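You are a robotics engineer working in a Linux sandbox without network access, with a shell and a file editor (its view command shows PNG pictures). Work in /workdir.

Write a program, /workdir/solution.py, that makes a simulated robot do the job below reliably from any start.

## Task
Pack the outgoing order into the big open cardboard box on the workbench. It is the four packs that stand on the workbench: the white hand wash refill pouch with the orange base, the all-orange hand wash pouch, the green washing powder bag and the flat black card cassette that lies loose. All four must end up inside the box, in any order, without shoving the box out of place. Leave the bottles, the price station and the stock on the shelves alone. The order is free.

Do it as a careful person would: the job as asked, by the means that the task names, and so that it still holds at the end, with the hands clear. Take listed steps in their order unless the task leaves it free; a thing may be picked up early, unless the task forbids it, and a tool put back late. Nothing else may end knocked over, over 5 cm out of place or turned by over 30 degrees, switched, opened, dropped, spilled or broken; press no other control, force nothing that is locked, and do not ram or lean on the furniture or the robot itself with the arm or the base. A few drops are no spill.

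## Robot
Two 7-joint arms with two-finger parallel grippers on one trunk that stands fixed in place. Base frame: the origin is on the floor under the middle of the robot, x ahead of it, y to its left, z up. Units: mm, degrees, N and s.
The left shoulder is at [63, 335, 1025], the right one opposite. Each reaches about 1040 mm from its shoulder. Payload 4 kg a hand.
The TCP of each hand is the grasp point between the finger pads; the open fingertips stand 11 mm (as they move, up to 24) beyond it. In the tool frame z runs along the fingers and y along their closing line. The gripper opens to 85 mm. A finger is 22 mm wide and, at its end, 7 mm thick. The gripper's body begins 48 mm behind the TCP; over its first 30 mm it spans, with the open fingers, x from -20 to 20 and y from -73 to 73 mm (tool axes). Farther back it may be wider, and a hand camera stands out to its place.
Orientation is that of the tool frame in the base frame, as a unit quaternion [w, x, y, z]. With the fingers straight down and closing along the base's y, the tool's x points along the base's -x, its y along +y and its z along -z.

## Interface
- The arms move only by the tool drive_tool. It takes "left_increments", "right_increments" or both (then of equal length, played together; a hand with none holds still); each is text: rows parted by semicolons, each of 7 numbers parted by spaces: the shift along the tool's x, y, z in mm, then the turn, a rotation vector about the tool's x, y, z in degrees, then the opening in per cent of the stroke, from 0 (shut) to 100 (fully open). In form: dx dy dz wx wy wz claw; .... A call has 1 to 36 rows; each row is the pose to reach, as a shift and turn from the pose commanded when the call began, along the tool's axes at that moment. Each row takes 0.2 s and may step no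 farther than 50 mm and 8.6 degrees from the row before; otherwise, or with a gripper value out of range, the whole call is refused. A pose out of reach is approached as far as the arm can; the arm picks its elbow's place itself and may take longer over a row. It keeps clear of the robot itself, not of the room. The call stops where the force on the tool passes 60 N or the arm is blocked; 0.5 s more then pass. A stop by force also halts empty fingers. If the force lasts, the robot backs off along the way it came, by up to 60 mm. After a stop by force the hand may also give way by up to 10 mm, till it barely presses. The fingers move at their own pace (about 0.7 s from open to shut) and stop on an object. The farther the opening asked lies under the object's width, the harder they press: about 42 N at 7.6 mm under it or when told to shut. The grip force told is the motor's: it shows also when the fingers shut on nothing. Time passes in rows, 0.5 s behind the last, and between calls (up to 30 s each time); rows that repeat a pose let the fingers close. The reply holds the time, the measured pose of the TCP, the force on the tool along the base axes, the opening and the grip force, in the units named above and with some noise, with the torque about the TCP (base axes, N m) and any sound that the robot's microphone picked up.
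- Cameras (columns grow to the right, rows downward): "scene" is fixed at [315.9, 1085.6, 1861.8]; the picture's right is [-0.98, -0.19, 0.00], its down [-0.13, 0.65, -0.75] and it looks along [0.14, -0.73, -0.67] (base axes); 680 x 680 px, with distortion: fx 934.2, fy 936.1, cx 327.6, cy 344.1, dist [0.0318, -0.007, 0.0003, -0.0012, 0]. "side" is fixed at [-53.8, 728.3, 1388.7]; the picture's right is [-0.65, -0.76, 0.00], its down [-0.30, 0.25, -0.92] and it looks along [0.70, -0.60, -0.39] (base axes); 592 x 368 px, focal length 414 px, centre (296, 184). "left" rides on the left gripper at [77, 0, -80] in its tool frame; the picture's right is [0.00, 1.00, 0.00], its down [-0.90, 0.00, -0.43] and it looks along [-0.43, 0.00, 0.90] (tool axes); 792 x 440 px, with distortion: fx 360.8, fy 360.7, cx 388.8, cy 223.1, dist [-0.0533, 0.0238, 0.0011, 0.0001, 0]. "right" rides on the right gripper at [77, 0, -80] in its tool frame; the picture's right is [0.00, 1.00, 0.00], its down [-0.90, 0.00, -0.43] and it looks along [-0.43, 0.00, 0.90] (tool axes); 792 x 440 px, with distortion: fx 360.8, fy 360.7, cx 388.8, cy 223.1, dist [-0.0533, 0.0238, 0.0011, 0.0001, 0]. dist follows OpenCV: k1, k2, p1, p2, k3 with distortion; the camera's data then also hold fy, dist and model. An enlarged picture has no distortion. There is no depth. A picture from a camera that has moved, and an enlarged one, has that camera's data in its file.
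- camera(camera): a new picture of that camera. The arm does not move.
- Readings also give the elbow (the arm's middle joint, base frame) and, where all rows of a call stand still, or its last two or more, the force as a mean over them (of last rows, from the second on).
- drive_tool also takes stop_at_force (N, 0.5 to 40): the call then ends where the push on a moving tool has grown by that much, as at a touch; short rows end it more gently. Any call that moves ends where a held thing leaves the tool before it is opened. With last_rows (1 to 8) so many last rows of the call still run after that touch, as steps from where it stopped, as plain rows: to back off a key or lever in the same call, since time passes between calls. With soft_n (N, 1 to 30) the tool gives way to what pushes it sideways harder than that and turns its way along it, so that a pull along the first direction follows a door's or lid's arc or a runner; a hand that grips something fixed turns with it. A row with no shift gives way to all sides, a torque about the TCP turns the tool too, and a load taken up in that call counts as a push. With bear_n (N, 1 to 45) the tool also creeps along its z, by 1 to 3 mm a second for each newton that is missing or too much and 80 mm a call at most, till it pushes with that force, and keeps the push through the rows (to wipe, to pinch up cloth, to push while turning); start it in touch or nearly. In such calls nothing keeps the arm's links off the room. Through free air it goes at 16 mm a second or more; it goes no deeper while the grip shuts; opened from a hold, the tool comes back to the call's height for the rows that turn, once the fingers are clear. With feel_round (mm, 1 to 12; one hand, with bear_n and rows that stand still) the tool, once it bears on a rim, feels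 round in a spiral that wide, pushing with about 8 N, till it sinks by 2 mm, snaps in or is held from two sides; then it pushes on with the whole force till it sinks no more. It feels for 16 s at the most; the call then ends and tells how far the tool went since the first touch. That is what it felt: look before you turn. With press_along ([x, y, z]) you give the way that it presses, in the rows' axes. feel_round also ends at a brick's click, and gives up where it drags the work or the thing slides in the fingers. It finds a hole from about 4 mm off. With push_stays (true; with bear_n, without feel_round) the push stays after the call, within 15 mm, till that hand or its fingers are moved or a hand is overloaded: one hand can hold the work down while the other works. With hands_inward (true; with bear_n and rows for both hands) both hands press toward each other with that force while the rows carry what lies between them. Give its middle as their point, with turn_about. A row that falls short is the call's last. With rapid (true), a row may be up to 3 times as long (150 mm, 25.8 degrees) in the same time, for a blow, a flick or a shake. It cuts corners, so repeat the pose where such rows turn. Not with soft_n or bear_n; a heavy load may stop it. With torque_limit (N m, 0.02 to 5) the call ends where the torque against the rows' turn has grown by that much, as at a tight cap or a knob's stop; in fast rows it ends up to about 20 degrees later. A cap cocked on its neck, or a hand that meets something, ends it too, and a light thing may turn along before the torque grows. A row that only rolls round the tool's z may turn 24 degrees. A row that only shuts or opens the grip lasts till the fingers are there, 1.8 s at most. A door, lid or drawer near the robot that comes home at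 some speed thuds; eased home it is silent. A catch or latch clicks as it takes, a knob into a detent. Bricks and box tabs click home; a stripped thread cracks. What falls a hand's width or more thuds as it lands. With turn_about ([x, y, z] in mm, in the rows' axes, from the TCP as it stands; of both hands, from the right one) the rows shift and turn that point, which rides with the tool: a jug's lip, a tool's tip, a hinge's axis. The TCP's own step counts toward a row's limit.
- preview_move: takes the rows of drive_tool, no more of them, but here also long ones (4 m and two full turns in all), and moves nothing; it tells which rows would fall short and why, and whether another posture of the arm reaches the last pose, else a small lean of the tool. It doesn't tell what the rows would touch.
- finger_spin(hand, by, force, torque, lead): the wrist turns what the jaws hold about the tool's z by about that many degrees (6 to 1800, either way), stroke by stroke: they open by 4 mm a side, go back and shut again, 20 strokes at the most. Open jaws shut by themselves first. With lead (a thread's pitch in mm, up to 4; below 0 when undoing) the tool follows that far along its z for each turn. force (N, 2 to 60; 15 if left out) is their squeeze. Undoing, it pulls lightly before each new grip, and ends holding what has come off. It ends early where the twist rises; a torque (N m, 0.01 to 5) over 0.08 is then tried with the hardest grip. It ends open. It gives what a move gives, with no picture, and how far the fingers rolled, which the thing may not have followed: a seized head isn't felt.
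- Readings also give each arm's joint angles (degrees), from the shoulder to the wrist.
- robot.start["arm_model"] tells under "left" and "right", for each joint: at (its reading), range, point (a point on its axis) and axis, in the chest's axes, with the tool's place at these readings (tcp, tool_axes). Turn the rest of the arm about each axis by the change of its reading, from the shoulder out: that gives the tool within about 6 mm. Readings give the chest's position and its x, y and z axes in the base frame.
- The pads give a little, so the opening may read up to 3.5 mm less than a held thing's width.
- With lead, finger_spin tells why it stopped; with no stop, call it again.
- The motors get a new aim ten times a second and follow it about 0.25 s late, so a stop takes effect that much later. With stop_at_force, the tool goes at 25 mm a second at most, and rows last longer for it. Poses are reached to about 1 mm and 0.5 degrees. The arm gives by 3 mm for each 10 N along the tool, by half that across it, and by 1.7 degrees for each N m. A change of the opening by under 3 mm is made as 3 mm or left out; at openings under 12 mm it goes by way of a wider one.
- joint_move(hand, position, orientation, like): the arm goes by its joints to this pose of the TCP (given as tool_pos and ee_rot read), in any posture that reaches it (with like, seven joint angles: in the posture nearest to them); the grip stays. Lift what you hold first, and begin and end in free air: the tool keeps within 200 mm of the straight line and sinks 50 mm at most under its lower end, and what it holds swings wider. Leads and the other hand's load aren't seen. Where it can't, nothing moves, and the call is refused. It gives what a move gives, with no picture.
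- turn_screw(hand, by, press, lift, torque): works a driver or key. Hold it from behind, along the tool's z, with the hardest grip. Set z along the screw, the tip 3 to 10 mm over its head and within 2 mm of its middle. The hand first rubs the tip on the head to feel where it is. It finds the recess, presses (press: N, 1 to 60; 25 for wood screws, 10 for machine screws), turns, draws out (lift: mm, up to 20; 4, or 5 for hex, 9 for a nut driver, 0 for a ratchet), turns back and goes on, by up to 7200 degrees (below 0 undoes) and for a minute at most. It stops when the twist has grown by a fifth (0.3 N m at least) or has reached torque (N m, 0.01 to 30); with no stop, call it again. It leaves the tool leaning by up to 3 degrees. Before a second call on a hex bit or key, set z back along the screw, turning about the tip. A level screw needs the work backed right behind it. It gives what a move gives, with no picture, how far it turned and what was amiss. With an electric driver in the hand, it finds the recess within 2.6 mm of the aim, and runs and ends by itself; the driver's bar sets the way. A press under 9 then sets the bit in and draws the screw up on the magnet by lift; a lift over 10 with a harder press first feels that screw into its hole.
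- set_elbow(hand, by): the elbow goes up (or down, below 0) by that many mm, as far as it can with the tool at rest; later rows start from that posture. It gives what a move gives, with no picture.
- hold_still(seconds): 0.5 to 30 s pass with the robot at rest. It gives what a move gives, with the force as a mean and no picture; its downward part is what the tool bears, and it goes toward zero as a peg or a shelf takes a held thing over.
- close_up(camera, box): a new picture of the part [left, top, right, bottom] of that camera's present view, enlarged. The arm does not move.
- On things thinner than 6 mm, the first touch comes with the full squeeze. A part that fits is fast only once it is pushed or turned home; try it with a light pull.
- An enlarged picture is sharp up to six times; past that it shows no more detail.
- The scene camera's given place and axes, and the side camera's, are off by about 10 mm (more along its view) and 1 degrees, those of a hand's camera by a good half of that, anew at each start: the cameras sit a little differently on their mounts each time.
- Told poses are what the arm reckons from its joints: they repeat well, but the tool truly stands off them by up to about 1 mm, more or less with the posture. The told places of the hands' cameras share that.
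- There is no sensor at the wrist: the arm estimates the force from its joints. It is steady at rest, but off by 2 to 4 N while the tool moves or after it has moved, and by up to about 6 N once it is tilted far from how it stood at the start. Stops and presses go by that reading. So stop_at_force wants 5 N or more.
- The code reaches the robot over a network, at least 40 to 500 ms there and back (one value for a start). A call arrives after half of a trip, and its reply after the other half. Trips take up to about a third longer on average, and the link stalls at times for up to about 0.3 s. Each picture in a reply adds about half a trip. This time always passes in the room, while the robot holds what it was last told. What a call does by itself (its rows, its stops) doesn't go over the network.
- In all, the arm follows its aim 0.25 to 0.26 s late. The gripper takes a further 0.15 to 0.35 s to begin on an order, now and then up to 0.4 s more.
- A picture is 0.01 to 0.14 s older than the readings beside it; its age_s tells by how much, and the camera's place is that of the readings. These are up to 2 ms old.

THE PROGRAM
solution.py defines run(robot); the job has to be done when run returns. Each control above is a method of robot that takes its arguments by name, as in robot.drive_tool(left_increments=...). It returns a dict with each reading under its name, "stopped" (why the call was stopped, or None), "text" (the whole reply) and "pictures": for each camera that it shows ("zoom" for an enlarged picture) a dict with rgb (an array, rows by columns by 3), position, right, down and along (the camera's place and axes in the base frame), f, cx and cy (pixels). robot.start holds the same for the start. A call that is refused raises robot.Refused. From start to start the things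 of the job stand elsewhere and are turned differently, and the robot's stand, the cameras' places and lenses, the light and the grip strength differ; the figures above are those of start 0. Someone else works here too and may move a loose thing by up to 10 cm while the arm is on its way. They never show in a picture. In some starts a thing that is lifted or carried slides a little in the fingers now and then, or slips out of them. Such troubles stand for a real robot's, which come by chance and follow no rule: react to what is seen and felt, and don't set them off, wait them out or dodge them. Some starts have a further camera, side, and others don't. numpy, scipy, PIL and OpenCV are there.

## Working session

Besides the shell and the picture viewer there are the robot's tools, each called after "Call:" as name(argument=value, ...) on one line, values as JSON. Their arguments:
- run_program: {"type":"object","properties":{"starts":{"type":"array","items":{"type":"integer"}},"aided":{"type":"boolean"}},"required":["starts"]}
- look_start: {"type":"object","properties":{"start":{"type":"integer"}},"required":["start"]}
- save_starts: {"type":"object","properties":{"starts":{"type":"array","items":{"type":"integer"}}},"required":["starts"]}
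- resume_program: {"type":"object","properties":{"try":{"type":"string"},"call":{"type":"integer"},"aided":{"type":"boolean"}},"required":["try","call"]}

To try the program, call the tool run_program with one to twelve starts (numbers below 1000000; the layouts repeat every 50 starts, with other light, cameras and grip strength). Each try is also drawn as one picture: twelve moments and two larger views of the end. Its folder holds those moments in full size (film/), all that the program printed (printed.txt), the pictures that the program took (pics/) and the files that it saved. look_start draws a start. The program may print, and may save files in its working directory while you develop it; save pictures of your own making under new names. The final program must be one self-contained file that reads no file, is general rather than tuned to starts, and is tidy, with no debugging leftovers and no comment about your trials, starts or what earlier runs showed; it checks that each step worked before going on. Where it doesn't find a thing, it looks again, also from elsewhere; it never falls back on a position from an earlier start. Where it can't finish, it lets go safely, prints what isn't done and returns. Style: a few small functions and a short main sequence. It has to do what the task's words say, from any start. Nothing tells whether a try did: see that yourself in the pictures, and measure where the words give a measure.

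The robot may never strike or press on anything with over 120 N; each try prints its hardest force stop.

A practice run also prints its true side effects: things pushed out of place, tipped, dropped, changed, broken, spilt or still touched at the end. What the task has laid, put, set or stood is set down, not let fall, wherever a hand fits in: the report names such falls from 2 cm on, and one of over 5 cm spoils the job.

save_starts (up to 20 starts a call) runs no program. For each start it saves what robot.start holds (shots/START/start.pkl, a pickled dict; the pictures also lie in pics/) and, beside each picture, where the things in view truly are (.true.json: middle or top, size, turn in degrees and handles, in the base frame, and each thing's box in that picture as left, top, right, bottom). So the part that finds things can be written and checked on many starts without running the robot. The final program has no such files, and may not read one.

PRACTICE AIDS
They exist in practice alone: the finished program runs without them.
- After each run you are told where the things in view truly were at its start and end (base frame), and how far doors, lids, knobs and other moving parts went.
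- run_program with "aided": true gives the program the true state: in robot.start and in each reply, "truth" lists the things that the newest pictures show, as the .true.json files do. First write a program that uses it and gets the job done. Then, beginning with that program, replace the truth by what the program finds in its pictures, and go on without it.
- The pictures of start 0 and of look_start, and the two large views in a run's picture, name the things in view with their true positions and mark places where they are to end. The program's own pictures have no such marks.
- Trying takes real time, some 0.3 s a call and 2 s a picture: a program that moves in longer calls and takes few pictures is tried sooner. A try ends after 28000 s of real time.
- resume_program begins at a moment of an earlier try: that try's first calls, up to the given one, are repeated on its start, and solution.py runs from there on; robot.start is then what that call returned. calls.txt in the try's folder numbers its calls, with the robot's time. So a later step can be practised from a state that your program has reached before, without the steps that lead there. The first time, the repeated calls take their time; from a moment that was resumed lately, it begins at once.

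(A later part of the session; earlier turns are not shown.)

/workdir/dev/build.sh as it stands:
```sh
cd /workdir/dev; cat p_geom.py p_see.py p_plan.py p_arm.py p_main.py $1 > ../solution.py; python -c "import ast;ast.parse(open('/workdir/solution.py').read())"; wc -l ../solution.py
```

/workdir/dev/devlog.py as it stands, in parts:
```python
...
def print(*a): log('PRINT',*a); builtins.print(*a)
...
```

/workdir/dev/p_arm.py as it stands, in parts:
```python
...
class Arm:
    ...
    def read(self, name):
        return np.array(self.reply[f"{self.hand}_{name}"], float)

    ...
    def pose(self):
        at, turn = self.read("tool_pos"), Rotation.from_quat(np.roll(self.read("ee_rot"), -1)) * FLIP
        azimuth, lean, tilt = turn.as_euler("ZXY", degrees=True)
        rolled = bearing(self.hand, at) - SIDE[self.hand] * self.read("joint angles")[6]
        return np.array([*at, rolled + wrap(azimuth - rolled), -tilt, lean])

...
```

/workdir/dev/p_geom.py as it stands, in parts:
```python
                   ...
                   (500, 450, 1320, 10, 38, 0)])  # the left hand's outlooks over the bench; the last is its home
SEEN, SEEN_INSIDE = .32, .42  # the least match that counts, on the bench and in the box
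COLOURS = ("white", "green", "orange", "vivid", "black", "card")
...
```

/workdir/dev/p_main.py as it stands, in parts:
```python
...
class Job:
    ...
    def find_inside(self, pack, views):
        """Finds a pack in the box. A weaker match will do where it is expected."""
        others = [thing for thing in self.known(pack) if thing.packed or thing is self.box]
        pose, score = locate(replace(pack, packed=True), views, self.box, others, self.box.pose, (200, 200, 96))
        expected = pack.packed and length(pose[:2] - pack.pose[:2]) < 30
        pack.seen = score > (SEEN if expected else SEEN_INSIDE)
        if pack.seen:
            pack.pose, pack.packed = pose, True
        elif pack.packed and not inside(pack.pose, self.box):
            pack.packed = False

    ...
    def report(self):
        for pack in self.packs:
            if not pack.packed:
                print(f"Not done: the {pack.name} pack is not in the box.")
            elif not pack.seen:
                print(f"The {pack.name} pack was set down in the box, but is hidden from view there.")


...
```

View /workdir/dev/out/m.png

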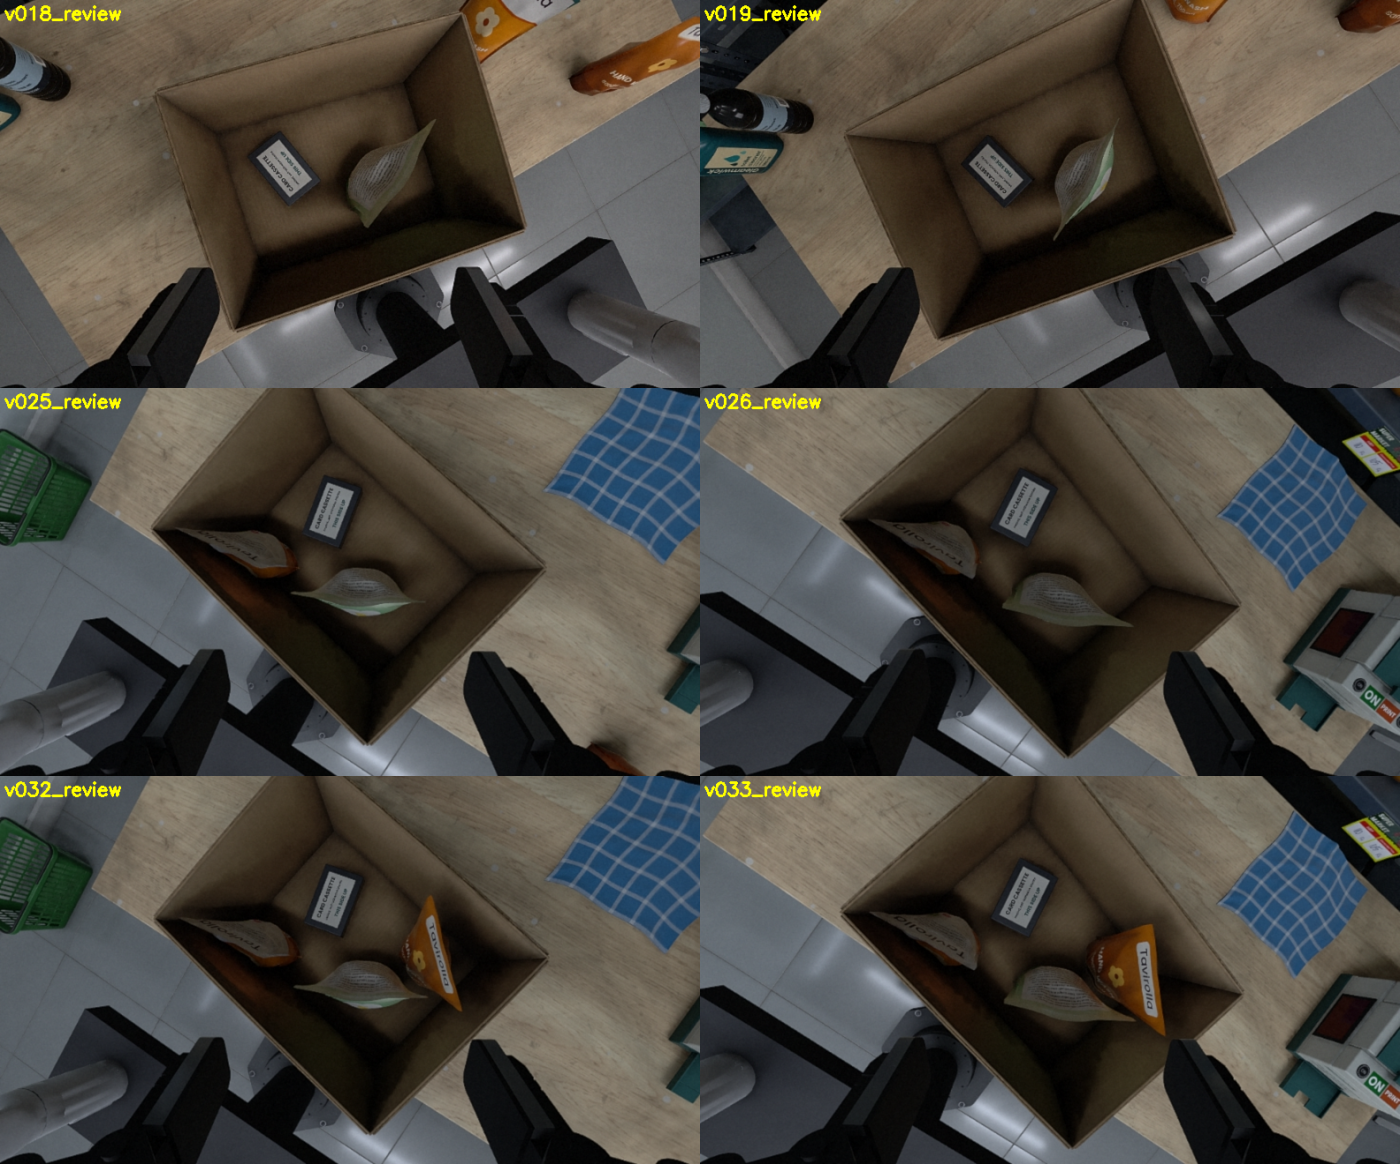

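```bash
cd /workdir/dev; python - <<'E'
def sub(f,a,b):
    s=open(f).read(); assert s.count(a)==1,(f,a); open(f,'w').write(s.replace(a,b))
sub('p_geom.py','SEEN, SEEN_INSIDE = .32, .42','SEEN, SEEN_INSIDE = .3, .42')
sub('p_main.py','pack.pose[:2]) < 30','pack.pose[:2]) < 45')
sub('p_main.py','but is hidden from view there.','but could not be made out there.')
E
sh build.sh devlog.py
```

```text
997 ../solution.py
```

Call:
run_program(starts=[124,125,126,127,128,129,130], aided=true)

```text
start 124: the program ran to its end; ended at 420 s after 148 calls; force stops 0; side effects: none; picture: runs/069_start124/film.png
truly, at the start (base frame, mm): card cassette middle [499.0, 223.0, 775.0], turned -75.0 degrees; open cardboard box middle [912.0, 29.0, 880.0], turned -156.0 degrees; sandal hand wash pouch middle [510.0, -260.0, 872.0], turned -179.0 degrees; washing powder bag middle [706.0, 439.0, 870.0], turned -42.0 degrees; hand wash refill pouch middle [596.0, -384.0, 872.0], turned 134.0 degrees
truly, at the end (base frame, mm): card cassette middle [949.0, 10.0, 781.0], turned -9.0 degrees; open cardboard box middle [912.0, 24.0, 880.0], turned -156.0 degrees; sandal hand wash pouch middle [796.0, -21.0, 877.0]; washing powder bag middle [892.0, 59.0, 830.0]; hand wash refill pouch middle [860.0, -88.0, 877.0]
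truly, parts that move: price station power key slides from 0 (shut) to 2 (open) mm: -0 at the start, -0 to -0 on the way, -0 at the end; price station lid turns from 0 (shut) to 92 (open) degrees: -0 at the start, -0 to -0 on the way, -0 at the end; price station print key slides from 0 (shut) to 2 (open) mm: -0 at the start, -0 to -0 on the way, -0 at the end
The cassette pack was set down in the box, but could not be made out there.

start 125: the program ran to its end; ended at 340 s after 144 calls; force stops 0; side effects: none; picture: runs/069_start125/film.png
truly, at the start (base frame, mm): card cassette middle [482.0, 478.0, 775.0], turned -88.0 degrees; open cardboard box middle [497.0, 115.0, 880.0], turned -92.0 degrees; sandal hand wash pouch middle [427.0, -517.0, 872.0], turned 2.0 degrees; washing powder bag middle [643.0, 473.0, 870.0], turned -17.0 degrees; hand wash refill pouch middle [571.0, -322.0, 872.0], turned -148.0 degrees
truly, at the end (base frame, mm): card cassette middle [545.0, 203.0, 781.0], turned -167.0 degrees; open cardboard box middle [497.0, 115.0, 880.0], turned -92.0 degrees; sandal hand wash pouch middle [427.0, 8.0, 878.0]; washing powder bag middle [441.0, 98.0, 875.0]; hand wash refill pouch middle [549.0, 17.0, 877.0]
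truly, parts that move: price station power key slides from 0 (shut) to 2 (open) mm: -0 at the start, -0 to -0 on the way, -0 at the end; left workbench drawer slides from 0 (shut) to 475 (open) mm: 0 at the start, 0 to 0 on the way, 0 at the end; middle workbench drawer slides from 0 (shut) to 475 (open) mm: 0 at the start, 0 to 0 on the way, 0 at the end; price station lid turns from 0 (shut) to 92 (open) degrees: -0 at the start, -0 to -0 on the way, -0 at the end; price station print key slides from 0 (shut) to 2 (open) mm: -0 at the start, -0 to -0 on the way, -0 at the end

start 126: the program ran to its end; ended at 384 s after 163 calls; force stops 0; side effects: none; picture: runs/069_start126/film.png
truly, at the start (base frame, mm): card cassette middle [585.0, 461.0, 775.0], turned -132.0 degrees; open cardboard box middle [667.0, 114.0, 880.0], turned -71.0 degrees; sandal hand wash pouch middle [569.0, -265.0, 872.0], turned 121.0 degrees; washing powder bag middle [790.0, 498.0, 870.0], turned 27.0 degrees; hand wash refill pouch middle [809.0, -279.0, 872.0], turned -70.0 degrees
truly, at the end (base frame, mm): card cassette middle [667.0, 210.0, 781.0], turned -136.0 degrees; open cardboard box middle [667.0, 114.0, 880.0], turned -71.0 degrees; sandal hand wash pouch middle [638.0, -17.0, 878.0]; washing powder bag middle [598.0, 108.0, 875.0]; hand wash refill pouch middle [736.0, 41.0, 877.0]
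truly, parts that move: price station power key slides from 0 (shut) to 2 (open) mm: -0 at the start, -0 to -0 on the way, -0 at the end; left workbench drawer slides from 0 (shut) to 475 (open) mm: 0 at the start, 0 to 0 on the way, 0 at the end; middle workbench drawer slides from 0 (shut) to 475 (open) mm: 0 at the start, 0 to 0 on the way, 0 at the end; price station lid turns from 0 (shut) to 92 (open) degrees: -0 at the start, -0 to -0 on the way, -0 at the end; price station print key slides from 0 (shut) to 2 (open) mm: -0 at the start, -0 to -0 on the way, -0 at the end; right workbench drawer slides from 0 (shut) to 475 (open) mm: 0 at the start, 0 to 0 on the way, 0 at the end

start 127: the program ran to its end; ended at 550 s after 223 calls; force stops 0; side effects: none; picture: runs/069_start127/film.png
truly, at the start (base frame, mm): card cassette middle [492.0, 262.0, 775.0], turned 141.0 degrees; open cardboard box middle [578.0, -22.0, 880.0], turned 165.0 degrees; sandal hand wash pouch middle [528.0, -563.0, 872.0], turned 164.0 degrees; washing powder bag middle [773.0, 486.0, 870.0], turned 145.0 degrees; hand wash refill pouch middle [777.0, -367.0, 872.0], turned -4.0 degrees
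truly, at the end (base frame, mm): card cassette middle [658.0, -13.0, 781.0], turned 137.0 degrees; open cardboard box middle [577.0, -19.0, 880.0], turned 165.0 degrees; sandal hand wash pouch middle [464.0, -28.0, 878.0]; washing powder bag middle [526.0, 78.0, 875.0]; hand wash refill pouch middle [584.0, -57.0, 877.0]
truly, parts that move: price station power key slides from 0 (shut) to 2 (open) mm: -0 at the start, -0 to -0 on the way, -0 at the end; price station lid turns from 0 (shut) to 92 (open) degrees: -0 at the start, -0 to -0 on the way, -0 at the end; price station print key slides from 0 (shut) to 2 (open) mm: -0 at the start, -0 to -0 on the way, -0 at the end

start 128: the program ran to its end; ended at 400 s after 141 calls; force stops 0; side effects: none; picture: runs/069_start128/film.png
truly, at the start (base frame, mm): card cassette middle [540.0, 456.0, 775.0], turned 30.0 degrees; open cardboard box middle [774.0, 76.0, 880.0], turned -156.0 degrees; sandal hand wash pouch middle [489.0, -394.0, 872.0], turned 87.0 degrees; washing powder bag middle [691.0, 414.0, 870.0], turned -97.0 degrees; hand wash refill pouch middle [775.0, -309.0, 872.0], turned -87.0 degrees
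truly, at the end (base frame, mm): card cassette middle [722.0, 0.0, 781.0], turned -52.0 degrees; open cardboard box middle [774.0, 76.0, 880.0], turned -156.0 degrees; sandal hand wash pouch middle [664.0, 101.0, 878.0]; washing powder bag middle [845.0, 120.0, 875.0]; hand wash refill pouch middle [830.0, 43.0, 877.0]
truly, parts that move: price station power key slides from 0 (shut) to 2 (open) mm: -0 at the start, -0 to -0 on the way, -0 at the end; price station lid turns from 0 (shut) to 92 (open) degrees: -0 at the start, -0 to -0 on the way, -0 at the end; price station print key slides from 0 (shut) to 2 (open) mm: -0 at the start, -0 to -0 on the way, -0 at the end

start 129: the program ran to its end; ended at 359 s after 142 calls; force stops 0; side effects: none; picture: runs/069_start129/film.png
truly, at the start (base frame, mm): card cassette middle [463.0, 431.0, 775.0], turned -78.0 degrees; open cardboard box middle [636.0, 63.0, 880.0], turned 11.0 degrees; sandal hand wash pouch middle [505.0, -495.0, 872.0], turned 90.0 degrees; washing powder bag middle [776.0, 399.0, 870.0], turned 28.0 degrees; hand wash refill pouch middle [652.0, -281.0, 872.0], turned -140.0 degrees
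truly, at the end (base frame, mm): card cassette middle [702.0, 108.0, 781.0], turned 7.0 degrees; open cardboard box middle [636.0, 62.0, 880.0], turned 11.0 degrees; sandal hand wash pouch middle [543.0, -10.0, 878.0]; washing powder bag middle [506.0, 114.0, 875.0]; hand wash refill pouch middle [661.0, 18.0, 877.0]
truly, parts that move: price station power key slides from 0 (shut) to 2 (open) mm: -0 at the start, -0 to -0 on the way, -0 at the end; price station lid turns from 0 (shut) to 92 (open) degrees: -0 at the start, -0 to -0 on the way, -0 at the end; price station print key slides from 0 (shut) to 2 (open) mm: -0 at the start, -0 to -0 on the way, -0 at the end

start 130: the program ran to its end; ended at 385 s after 145 calls; force stops 0; side effects: none; picture: runs/069_start130/film.png
truly, at the start (base frame, mm): card cassette middle [471.0, 119.0, 775.0], turned -102.0 degrees; open cardboard box middle [858.0, -36.0, 880.0], turned 10.0 degrees; sandal hand wash pouch middle [538.0, -545.0, 872.0], turned 133.0 degrees; washing powder bag middle [704.0, 283.0, 870.0], turned -77.0 degrees; hand wash refill pouch middle [780.0, -465.0, 872.0], turned 8.0 degrees
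truly, at the end (base frame, mm): card cassette middle [880.0, -72.0, 781.0], turned -31.0 degrees; open cardboard box middle [858.0, -36.0, 880.0], turned 10.0 degrees; sandal hand wash pouch middle [760.0, -132.0, 877.0]; washing powder bag middle [709.0, -7.0, 875.0]; hand wash refill pouch middle [834.0, 30.0, 877.0]
truly, parts that move: price station power key slides from 0 (shut) to 2 (open) mm: -0 at the start, -0 to -0 on the way, -0 at the end; price station lid turns from 0 (shut) to 92 (open) degrees: -0 at the start, -0 to -0 on the way, -0 at the end; price station print key slides from 0 (shut) to 2 (open) mm: -0 at the start, -0 to -0 on the way, -0 at the end
```

```bash
cd /workdir/dev; python sm.py 069; grep -E "carry|lower|let_go|PLAN|WAY|CARRY| IN " ../runs/069_start124/log.txt | cut -c1-250 | sed -E 's/ j=\[[^]]*\]//; s/ sw=\S+//' | tail -n +9 | head -60
```

```text
069_start124 T P18.1/40s C1.8 c1.8 c1.4 ✓ P13.4/22s G1.3 g1.1 ✓ P10.8/13s W0.9 w0.6 ✓ P12.2/8s O0.9 o0.7 ✓ PRINT The cassette pack was set down in the box, but could not be made out there. sw31 c:1.7/4,1.7/4,1.7/3,0.4/81,0.4/70 g:0.7/13,1.0/9,0.6/66 w:0.7/1,0.8/1 o:0.5/10
069_start125 T S:orange0.41[1.0, -2.0, -2.0] C1.8 c1.7 c1.2 ✓ G1.2 g0.9 ✓ W0.8 w0.6!v22[-7.0, 4.0, -1.0] ✓ O1.1 o0.9 ✓ sw17 c:1.8/2,1.7/2,1.8/0,1.7/1 g:0.7/5,0.7/2,0.7/3 w:0.8/6,0.8/2 o:0.8/2
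069_start126 T C1.8 c1.7 c0.2!v12[74.0, 41.0, -17.0] TAKE cassette✗ C1.8 TAKE cassette✗ C1.8 c1.6 c1.1 ✓ G1.4 g1.4 ✓ W0.9 w1.0 ✓ O1.2 o0.9 ✓ sw13 c:1.7/2,1.6/2,1.7/2,1.7/2 g:0.8/2,0.8/3,0.9/4 w:0.4/1,0.4/0 o:0.9/3
069_start127 T C1.8 c1.6 c1.0 STOP@carryt=94(slip) CARRY cassette✗ T C1.8 c1.5 c1.1 ✓ G1.4 g1.3 ✓ W0.8 w0.7 STOP@carryt=326(slip) CARRY white✗ T W0.8 w0.8 SNAG19 ✓ O1.4 o1.1!v50[-7.0, 3.0, -3.0] ✓ sw23 c:1.8/1,1.8/0,1.8/2,1.8/2 g:0.7/11,0.7/8,0.7/10 w:0.5/2,0.5/3 o:0.7/5
069_start128 T C1.8 c1.8 c1.1 ✓ G1.4 g1.2 ✓ W0.9 w0.7!v22[9.0, 2.0, -2.0] ✓ O1.4 o1.1 ✓ sw31 c:1.4/1,1.4/1,1.5/2,1.4/3 g:1.0/3,1.3/2,1.3/3 w:0.7/3,0.7/4 o:0.6/3
069_start129 T C1.8 c1.8 c1.4 ✓ G1.3 g1.4 ✓ W0.8 w0.6!v22[-8.0, 3.0, -2.0] ✓ O1.3 o0.9 ✓ sw15 c:1.7/1,1.7/1,1.8/1,1.8/1 g:0.7/7,0.7/5,0.8/3 w:0.6/2,0.7/3 o:0.7/4
069_start130 T P5.8/29s C1.8 c1.8 c1.4 ✓ P5.1/10s W0.7 w0.8 ✓ P6.5/12s G1.3 g1.2 ✓ P5.0/2s O1.4 o0.7 ✓ sw20 c:1.7/1,1.8/4,1.7/2,1.8/4 w:0.4/3,0.4/14,0.5/2 g:0.6/7,0.6/7 o:0.7/7
    let_go t=128 l [ 908.6   24.7 1055.   -11.3   48.4   -2. ] err=[ 1.3 -0.4 -0.4] F=[ 0.7 -0.8  2.6] w=85.3 ext=33:33 uvz=[  33    1 -274] box=[912.0, 29.0]-157.0 
CARRY cassette -> True
  loc v14 cassette IN n=2 [944.6  18.9 -11.8] s=1.70 was [943.   18.6 -11.8] err [3.5 0.6 0.2] z781
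PLAN 13.4 22s ['green', 'white', 'orange'] [ -85.   37.    5.   21.   -1.   -3. -104.   70.    9.   -0.   -8.   33.    4.    7.]
WAY [706 435 950 -42  37   4] [ 793   50 1226  -13   43    0] [796  48 988 -13  37   1] [796  48 955 -13  37   1] gf 21.5
    carry t=193 l [ 708.6  436.9 1222.2  -41.7   35.2    1.6] err=[0.8 0.3 0.3] F=[-0.9 -0.2 -8.7] w=2.3 ext=-66:77 uvz=[ -7  -1 -86] box=[912.0, 29.0]-157.0 
    carry t=198 l [ 791.3   48.9 1222.   -12.9   42.9    0.8] err=[-1.7 -0.9 -3.7] F=[-0.1 -1.5 -8.8] w=2.3 ext=-81:78 uvz=[ -2   1 -90] box=[912.0, 29.0]-157.0 
    lower t=201 l [ 796.8   46.7 1029.1  -12.7   36.7    1. ] err=[ 0.5 -1.2  0.9] F=[ 0.6 -0.8 -7.4] w=2.3 ext=-72:77 uvz=[ -9   0 -91] box=[912.0, 29.0]-157.0 
    lower t=205 l [795.4  47.5 970.6 -12.9  36.7   0.9] err=[-0.9 -0.4 23.4] F=[-0.1 -0.4 -2.2] w=1.7 ext=-85:73 uvz=[-10   3 -95] box=[912.0, 29.0]-157.0 STOP row 11 (left hand): the force on the tool changed by as mu
    lower t=207 l [795.1  47.8 968.2 -12.7  36.4   0.9] err=[-1.2 -0.1 21. ] F=[-0.9  0.   2. ] w=1.7 ext=-68:74 uvz=[-11   3 -93] box=[912.0, 29.0]-156.0 STOP row 4 (left hand): the force on the tool changed by as much
    let_go t=209 l [795.2  45.6 969.1 -13.   36.5   1. ] err=[ 0.1 -2.2  0.9] F=[ 1.2 -4.2  3.4] w=54.8 ext=-99:60 uvz=[-20   7 -94] box=[912.0, 29.0]-157.0 
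    let_go t=211 l [797.   50.2 977.  -12.3  36.5   1. ] err=[ 1.6  2.4 -6.2] F=[ 0.6 -1.3  2.3] w=55.2 ext=-101:58 uvz=[ -23    3 -102] box=[912.0, 29.0]-157.0 
    let_go t=214 l [795.5  47.6 998.2 -12.8  36.5   1.1] err=[-0.2 -0.2  0. ] F=[ 1.1 -0.7  1.4] w=55.6 ext=-101:57 uvz=[ -24    5 -123] box=[912.0, 29.0]-157.0 
    let_go t=217 l [ 795.1   47.6 1014.   -12.7   37.     1.1] err=[-0.9 -0.2  0.8] F=[ 0.  -1.6  1.4] w=55.6 ext=-102:57 uvz=[ -25    6 -139] box=[912.0, 29.0]-157.0 
    let_go t=220 l [ 797.1   48.  1027.6  -12.8   36.3    1.1] err=[ 0.8  0.1 -0.6] F=[ 1.  -0.3  2.6] w=55.2 ext=-104:55 uvz=[ -28    5 -153] box=[912.0, 29.0]-157.0 
    let_go t=223 l [ 795.7   48.2 1042.7  -12.8   37.5    1.2] err=[-0.4  0.2 -0.5] F=[ 0.9 -2.1  0.9] w=55.2 ext=-102:56 uvz=[ -26    5 -168] box=[912.0, 29.0]-157.0 
    let_go t=226 l [ 793.6   50.  1225.6  -12.8   42.8    0.3] err=[ 0.6  0.2 -0.1] F=[ 0.9 -2.1  2.1] w=55.2 ext=-100:59 uvz=[ -24    4 -351] box=[912.0, 29.0]-157.0 
CARRY green -> True
  loc v19 green IN n=2 [778.4  47.8  -3.7] s=0.74 was [796.5  48.5 -12.8] err [  8.1 -10.7   nan] z875
  loc v19 cassette IN n=2 [943.8  19.3 -12.4] s=1.73 was [944.6  18.9 -11.8] err [ 3.8  0.1 -0.4] z781
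PLAN 10.8 13s ['white', 'orange'] [-45.  38.  -3.  -6.  -0.  -4. -92. -90.   7.   4.  57.  31.  39.   7.]
WAY [ 603 -383  956  -49   38   -2] [ 831 -101 1232   24   49   -8] [868 -90 994  24  42  -7] [868 -90 964  24  42  -7] gf 19.4
    carry t=286 r [ 601.6 -382.5 1228.   -48.4   35.4   -4.5] err=[-2.1 -0.7  0.1] F=[-0.2  2.4 -8.8] w=1.7 ext=-67:61 uvz=[  1   0 -85] box=[912.0, 29.0]-157.0 
    carry t=291 r [ 832.9 -101.4 1230.9   23.1   48.5   -7.7] err=[ 1.6 -0.5 -0.8] F=[-1.6  1.6 -5.7] w=2.3 ext=-69:79 uvz=[  9  -5 -87] box=[912.0, 29.0]-157.0 
    lower t=294 r [ 869.1  -89.4 1034.6   23.9   42.1   -6.9] err=[0.6 0.7 0.3] F=[-1.3  3.2 -5.7] w=1.7 ext=-68:63 uvz=[  1  -1 -88] box=[912.0, 29.0]-157.0 
    lower t=298 r [867.5 -90.  973.7  23.5  41.1  -6.8] err=[-1.   0.1 18. ] F=[-2.7  0.2 -4.2] w=2.1 ext=-67:60 uvz=[  1  -4 -90] box=[912.0, 29.0]-157.0 STOP row 11 (right hand): the force on the tool changed 
    lower t=300 r [867.6 -90.  973.6  23.6  41.1  -7. ] err=[-0.9  0.1 17.9] F=[ 1.2  0.6 -2.6] w=2.1 ext=-67:58 uvz=[  0  -2 -91] box=[912.0, 29.0]-157.0 STOP row 3 (right hand): the force on the tool changed b
    let_go t=302 r [866.4 -82.  976.6  24.   41.6  -6.9] err=[-1.2  8.   3. ] F=[0.2 6.9 1.3] w=54.0 ext=-64:59 uvz=[  -1   -9 -100] box=[912.0, 28.0]-156.0 
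    let_go t=304 r [869.9 -98.8 984.8  23.4  41.7  -6.8] err=[ 2.1 -8.8 -3.8] F=[-1.2  0.6  0.6] w=55.2 ext=-62:61 uvz=[   0   11 -108] box=[912.0, 24.0]-156.0 
    let_go t=307 r [ 867.8  -89.4 1003.2   23.4   41.5   -7.3] err=[-0.2  0.7 -0.4] F=[-2.   0.   0.6] w=55.2 ext=-64:59 uvz=[  -2    0 -126] box=[912.0, 24.0]-156.0 
    let_go t=310 r [ 868.3  -90.4 1018.9   23.4   41.8   -6.8] err=[ 0.1 -0.3  0.3] F=[-1.9 -0.2  1.9] w=55.2 ext=-64:59 uvz=[  -3    2 -142] box=[912.0, 24.0]-156.0 
    let_go t=313 r [ 868.7  -90.1 1033.7   23.9   41.7   -6.8] err=[0.2 0.  0.1] F=[-0.4  1.8  1.1] w=55.2 ext=-65:58 uvz=[  -3    2 -157] box=[912.0, 24.0]-156.0 
    let_go t=315 r [ 866.   -90.3 1048.9   23.8   41.8   -6.8] err=[0.2 0.6 0.3] F=[0.8 0.4 0.6] w=55.2 ext=-62:61 uvz=[  -1    1 -172] box=[912.0, 24.0]-156.0 
    let_go t=319 r [ 830.6 -101.8 1232.    23.4   48.8   -7.7] err=[-0.7 -0.9  0.3] F=[-1.1  0.1  1.4] w=55.2 ext=-25:98 uvz=[  36   -3 -355] box=[912.0, 24.0]-156.0 
CARRY white -> True
  loc v24 white IN n=2 [864.9 -89.5  26.9] s=0.74 was [874.9 -91.6  23.6] err [0.1 0.5 nan] z877
  loc v24 green IN n=2 [779.4  48.6 -10.2] s=0.96 was [778.4  47.8  -3.7] err [ 8.8 -1.9  nan] z876
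  loc v24 cassette IN n=2 [942.7  14.7 -11.8] s=1.72 was [943.8  19.3 -12.4] err [ 2.7  0.3 -0.8] z781
PLAN 12.2 8s ['orange'] [  20.   36.   -2.    5.  -21.   -9. -114.   -4.  -28.   -0.    4.   21.   12.   12.]
WAY [ 513 -260  955   -2   36    0] [ 803  -37 1231   -6   47    8] [815 -30 981  -6  36   2] [815 -30 960  -6  36   2] gf 19.7
    carry t=367 r [ 532.5 -255.  1230.1   -1.7   27.4   -2.2] err=[-0.8  0.3 -0.3] F=[-0.3  0.6 -7.5] w=1.7 ext=-87:68 uvz=[-13   0 -86] box=[912.0, 24.0]-156.0 
    carry t=372 r [ 802.8  -36.1 1230.7   -5.6   46.1    7.1] err=[-0.7  1.3 -0.2] F=[-1.1  0.  -6.4] w=1.7 ext=-70:79 uvz=[  9   4 -88] box=[912.0, 24.0]-156.0 
    lower t=375 r [ 816.4  -29.6 1021.1   -6.3   36.5    2.4] err=[1.6 0.1 0. ] F=[-0.1  0.6 -6. ] w=2.1 ext=-67:65 uvz=[ -3   1 -89] box=[912.0, 24.0]-156.0 
    lower t=379 r [813.3 -28.9 966.8  -5.7  36.1   1.8] err=[-1.5  0.8 14.9] F=[-1.   0.5 -3.3] w=2.1 ext=-67:66 uvz=[ -2   2 -88] box=[912.0, 24.0]-156.0 STOP row 10 (right hand): the force on the tool changed b
    lower t=380 r [814.4 -29.5 964.5  -5.8  35.9   1.9] err=[-0.4  0.2 12.6] F=[-2.1  2.   0.7] w=1.7 ext=-66:67 uvz=[ -4   2 -86] box=[912.0, 24.0]-156.0 STOP row 4 (right hand): the force on the tool changed by
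    let_go t=382 r [814.6 -29.3 965.   -5.7  35.9   1.7] err=[0.2 0.2 0.5] F=[0.2 0.5 1.4] w=54.4 ext=-80:54 uvz=[-13   8 -88] box=[912.0, 24.0]-156.0 
    let_go t=384 r [815.1 -29.9 977.4  -6.2  35.8   1.8] err=[ 0.6 -0.3 -2.1] F=[-0.8  1.1 -1.5] w=54.8 ext=-79:55 uvz=[ -16    6 -100] box=[912.0, 24.0]-156.0 
    let_go t=388 r [814.5 -29.  992.8  -6.2  35.8   1.6] err=[-0.1  0.6 -1.7] F=[-0.7 -0.1  0.3] w=54.8 ext=-77:58 uvz=[ -15    0 -116] box=[912.0, 24.0]-156.0 
    let_go t=391 r [ 814.3  -29.7 1010.1   -5.6   35.8    2.3] err=[-0.4 -0.   0.6] F=[-0.5  0.9  0.3] w=54.8 ext=-79:60 uvz=[ -14   -1 -133] box=[912.0, 24.0]-156.0 
    let_go t=394 r [ 814.5  -29.9 1024.7   -6.2   36.3    2.1] err=[-0.1 -0.   0.2] F=[-1.4 -0.1  0.8] w=54.8 ext=-83:49 uvz=[ -19    7 -148] box=[912.0, 24.0]-156.0 
    let_go t=397 r [ 814.   -30.5 1039.8   -6.1   36.8    2.1] err=[ 0.2 -0.1  0.3] F=[-1.3  0.   0.9] w=54.8 ext=-83:50 uvz=[ -19    8 -163] box=[912.0, 24.0]-156.0 
    let_go t=400 r [ 803.   -37.7 1231.2   -5.7   46.9    7.6] err=[-0.5 -0.3  0.3] F=[-1.9  0.5  2. ] w=54.8 ext=-73:60 uvz=[  -9   16 -354] box=[912.0, 24.0]-156.0 
CARRY orange -> True
  loc v29 orange IN n=2 [785.9 -19.5 -10. ] s=0.48 was [814.7 -28.7  -6. ] err [-10.2  -0.3   nan] z877
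  loc v29 white IN n=2 [859.3 -89.1  23.4] s=0.78 was [864.9 -89.5  26.9] err [-1.  -0.7  nan] z877
  loc v29 green IN n=2 [834.5  91.3   4.8] s=0.64 was [779.4  48.6 -10.2] err [-54.6  36.9   nan] z830
  loc v29 cassette IN n=2 [881.1  54.1  -3.2] s=0.37 was [942.7  14.7 -11.8] err [-70.3  40.2   5.8] z781
  loc v31 cassette IN n=2 [887.   42.8  14.2] s=0.38 was [942.7  14.7 -11.8] err [-52.1  47.1  23.2] z781
```

View /workdir/runs/069_start124/film.png

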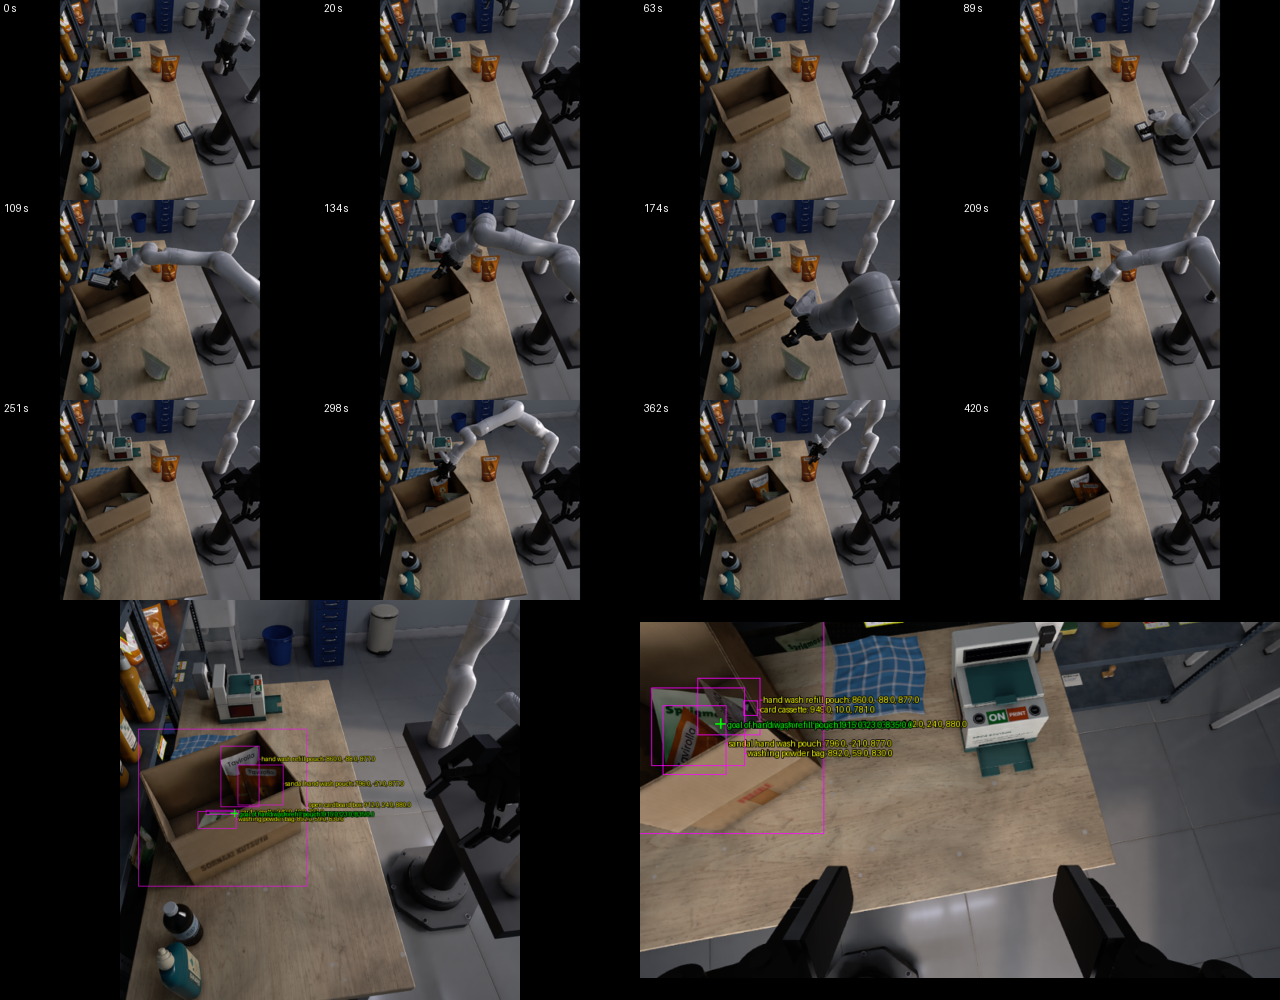

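```bash
cd /workdir/dev; mkdir -p bak5; cp p_*.py devlog.py bak5/; sh build.sh; grep -nE "truth|pickle|open\(|log\(|TRUTH|TODO|debug" ../solution.py; awk 'length>120{print FNR}' ../solution.py; python - <<'E'
import ast,re
s=open('/workdir/solution.py').read(); t=ast.parse(s)
names=[n.name for n in ast.walk(t) if isinstance(n,(ast.FunctionDef,ast.ClassDef))]+[x.id for n in t.body if isinstance(n,ast.Assign) for x in ast.walk(n.targets[0]) if isinstance(x,ast.Name)]+[a.asname or a.name for n in t.body if isinstance(n,(ast.Import,ast.ImportFrom)) for a in n.names]
print('unused:',[n for n in names if len(re.findall(r'\b'+n+r'\b',s))<2])
print(sorted(((n.end_lineno-n.lineno+1,n.name) for n in ast.walk(t) if isinstance(n,ast.FunctionDef)),reverse=True)[:6])
E
```

```text
923 ../solution.py
257:        r, g, b = cv2.split(np.log(cv2.GaussianBlur(np.float32(self.rgb), (0, 0), 1) + 6))
unused: ['run']
[(27, 'matcher'), (22, 'outline'), (20, 'trouble'), (20, 'carry'), (19, 'transfer'), (19, 'calibrate')]
```

Call:
run_program(starts=[40,41,42,43,44])

```text
start 40: the program ran to its end; ended at 331 s after 141 calls; force stops 0; side effects: none; picture: runs/070_start40/film.png
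truly, at the start (base frame, mm): card cassette middle [590.0, 468.0, 775.0], turned 137.0 degrees; open cardboard box middle [778.0, -23.0, 880.0], turned 7.0 degrees; sandal hand wash pouch middle [491.0, -370.0, 872.0], turned -159.0 degrees; washing powder bag middle [787.0, 330.0, 870.0], turned -164.0 degrees; hand wash refill pouch middle [711.0, -434.0, 872.0], turned -11.0 degrees
truly, at the end (base frame, mm): card cassette middle [848.0, 7.0, 781.0], turned 167.0 degrees; open cardboard box middle [778.0, -23.0, 880.0], turned 7.0 degrees; sandal hand wash pouch middle [673.0, -63.0, 877.0]; washing powder bag middle [650.0, 45.0, 875.0]; hand wash refill pouch middle [788.0, -102.0, 877.0]
truly, parts that move: price station power key slides from 0 (shut) to 2 (open) mm: -0 at the start, -0 to -0 on the way, -0 at the end; price station lid turns from 0 (shut) to 92 (open) degrees: -0 at the start, -0 to -0 on the way, -0 at the end; price station print key slides from 0 (shut) to 2 (open) mm: -0 at the start, -0 to -0 on the way, -0 at the end

start 41: the program ran to its end; ended at 372 s after 141 calls; force stops 0; side effects: none; picture: runs/070_start41/film.png
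truly, at the start (base frame, mm): card cassette middle [487.0, 309.0, 775.0], turned 157.0 degrees; open cardboard box middle [587.0, -8.0, 880.0], turned 89.0 degrees; sandal hand wash pouch middle [654.0, -326.0, 872.0], turned 1.0 degrees; washing powder bag middle [654.0, 440.0, 870.0], turned 120.0 degrees; hand wash refill pouch middle [707.0, -454.0, 872.0], turned 9.0 degrees
truly, at the end (base frame, mm): card cassette middle [615.0, 71.0, 781.0], turned 137.0 degrees; open cardboard box middle [587.0, -8.0, 880.0], turned 89.0 degrees; sandal hand wash pouch middle [506.0, -110.0, 878.0]; washing powder bag middle [558.0, -27.0, 875.0]; hand wash refill pouch middle [665.0, -124.0, 877.0]
truly, parts that move: price station power key slides from 0 (shut) to 2 (open) mm: -0 at the start, -0 to -0 on the way, -0 at the end; price station lid turns from 0 (shut) to 92 (open) degrees: -0 at the start, -0 to -0 on the way, -0 at the end; price station print key slides from 0 (shut) to 2 (open) mm: -0 at the start, -0 to -0 on the way, -0 at the end

start 42: the program ran to its end; ended at 424 s after 183 calls; force stops 0; side effects: none; picture: runs/070_start42/film.png
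truly, at the start (base frame, mm): card cassette middle [715.0, 586.0, 775.0], turned -10.0 degrees; open cardboard box middle [673.0, 139.0, 880.0], turned 15.0 degrees; sandal hand wash pouch middle [488.0, -315.0, 872.0], turned -30.0 degrees; washing powder bag middle [813.0, 443.0, 870.0], turned -84.0 degrees; hand wash refill pouch middle [687.0, -225.0, 872.0], turned -82.0 degrees
truly, at the end (base frame, mm): card cassette middle [744.0, 194.0, 781.0], turned 25.0 degrees; open cardboard box middle [672.0, 137.0, 880.0], turned 16.0 degrees; sandal hand wash pouch middle [635.0, 202.0, 876.0]; washing powder bag middle [570.0, 77.0, 808.0]; hand wash refill pouch middle [670.0, 81.0, 875.0]
truly, parts that move: price station power key slides from 0 (shut) to 2 (open) mm: -0 at the start, -0 to -0 on the way, -0 at the end; price station lid turns from 0 (shut) to 92 (open) degrees: -0 at the start, -0 to -0 on the way, -0 at the end; left workbench drawer slides from 0 (shut) to 475 (open) mm: 0 at the start, 0 to 0 on the way, 0 at the end; middle workbench drawer slides from 0 (shut) to 475 (open) mm: 0 at the start, 0 to 0 on the way, 0 at the end; price station print key slides from 0 (shut) to 2 (open) mm: -0 at the start, -0 to -0 on the way, -0 at the end; right workbench drawer slides from 0 (shut) to 475 (open) mm: 0 at the start, 0 to 0 on the way, 0 at the end

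start 43: the program ran to its end; ended at 564 s after 214 calls; force stops 0; side effects: none; picture: runs/070_start43/film.png
truly, at the start (base frame, mm): card cassette middle [573.0, 468.0, 775.0], turned 11.0 degrees; open cardboard box middle [775.0, 79.0, 880.0], turned 87.0 degrees; sandal hand wash pouch middle [536.0, -117.0, 872.0], turned 109.0 degrees; washing powder bag middle [800.0, 399.0, 870.0], turned -104.0 degrees; hand wash refill pouch middle [694.0, -269.0, 872.0], turned -57.0 degrees
truly, at the end (base frame, mm): card cassette middle [813.0, 170.0, 781.0], turned -41.0 degrees; open cardboard box middle [775.0, 79.0, 880.0], turned 87.0 degrees; sandal hand wash pouch middle [743.0, 108.0, 877.0]; washing powder bag middle [734.0, -38.0, 875.0]; hand wash refill pouch middle [825.0, 40.0, 877.0]
truly, parts that move: price station power key slides from 0 (shut) to 2 (open) mm: -0 at the start, -0 to -0 on the way, -0 at the end; price station lid turns from 0 (shut) to 92 (open) degrees: -0 at the start, -0 to -0 on the way, -0 at the end; left workbench drawer slides from 0 (shut) to 475 (open) mm: 0 at the start, 0 to 0 on the way, 0 at the end; price station print key slides from 0 (shut) to 2 (open) mm: -0 at the start, -0 to -0 on the way, -0 at the end; middle workbench drawer slides from 0 (shut) to 475 (open) mm: 0 at the start, 0 to 0 on the way, 0 at the end

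start 44: the program ran to its end; ended at 357 s after 143 calls; force stops 0; side effects: none; picture: runs/070_start44/film.png
truly, at the start (base frame, mm): card cassette middle [445.0, 294.0, 775.0], turned -75.0 degrees; open cardboard box middle [553.0, -71.0, 880.0], turned 14.0 degrees; sandal hand wash pouch middle [500.0, -562.0, 872.0], turned 43.0 degrees; washing powder bag middle [655.0, 262.0, 870.0], turned -62.0 degrees; hand wash refill pouch middle [674.0, -409.0, 872.0], turned -54.0 degrees
truly, at the end (base frame, mm): card cassette middle [622.0, -18.0, 781.0], turned -30.0 degrees; open cardboard box middle [553.0, -71.0, 880.0], turned 14.0 degrees; sandal hand wash pouch middle [462.0, -151.0, 878.0]; washing powder bag middle [430.0, -34.0, 875.0]; hand wash refill pouch middle [585.0, -137.0, 877.0]
truly, parts that move: price station power key slides from 0 (shut) to 2 (open) mm: -0 at the start, -0 to -0 on the way, -0 at the end; left workbench drawer slides from 0 (shut) to 475 (open) mm: 0 at the start, 0 to 0 on the way, 0 at the end; middle workbench drawer slides from 0 (shut) to 475 (open) mm: 0 at the start, 0 to 0 on the way, 0 at the end; price station lid turns from 0 (shut) to 92 (open) degrees: -0 at the start, -0 to -0 on the way, -0 at the end; price station print key slides from 0 (shut) to 2 (open) mm: -0 at the start, -0 to -0 on the way, -0 at the end; right workbench drawer slides from 0 (shut) to 475 (open) mm: 0 at the start, 0 to 0 on the way, 0 at the end
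```

```bash
cd /workdir/runs; ls 070_start42; cat 070_start4*/printed.txt; head -c 1500 070_start42/calls.txt
```

```text
calls.txt
film
film.png
pics
printed.txt
solution.py
1 11.7 s joint_move
2 11.8 s camera
3 17.3 s joint_move
4 17.4 s camera
5 19.1 s joint_move
6 19.2 s camera
7 21.3 s joint_move
8 21.4 s camera
9 22.4 s joint_move
10 25.6 s joint_move
11 25.7 s camera
12 31.1 s joint_move
13 31.3 s camera
14 33.1 s joint_move
15 33.2 s camera
16 35.2 s joint_move
17 35.4 s camera
18 66.3 s joint_move
19 69.2 s joint_move
20 69.3 s camera
21 71.5 s joint_move
22 71.6 s camera
23 74.9 s joint_move
24 83.9 s drive_tool
25 85.2 s drive_tool
26 86.4 s drive_tool
27 86.5 s camera
28 89.9 s drive_tool
29 90.1 s camera
30 91.6 s drive_tool
31 93.6 s drive_tool
32 95.5 s drive_tool
33 98.6 s drive_tool
34 102.5 s drive_tool
35 112.6 s drive_tool
36 115.4 s drive_tool
37 116.8 s drive_tool
38 118.1 s drive_tool
39 120.7 s drive_tool
40 121.5 s drive_tool
41 122.8 s drive_tool
42 123.6 s drive_tool
43 126.4 s joint_move
44 126.5 s camera
45 128.3 s joint_move
46 128.4 s camera
47 133.3 s joint_move
48 133.4 s camera
49 138.1 s joint_move
50 138.2 s camera
51 144.4 s joint_move
52 153.0 s drive_tool
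53 153.1 s camera
54 157.9 s drive_tool
55 160.2 s drive_tool
56 163.6 s drive_tool
57 169.6 s drive_tool
58 173.0 s drive_tool
59 175.9 s drive_tool
60 178.0 s drive_tool
61 179.4 s drive_tool
62 180.6 s hold_still
63 182.2 s drive_tool
64 183.5 s hold_still
65 184.9 s drive_tool
66 186.2 s hold_still
67 187.6 s drive_tool
68 188.9 s hold_still
69 190.3 s drive_tool
70 191.6 s hold_still
71 193.9 s drive_tool
72 194.8 s drive_tool
73 196.2 s drive_tool
74 1
```

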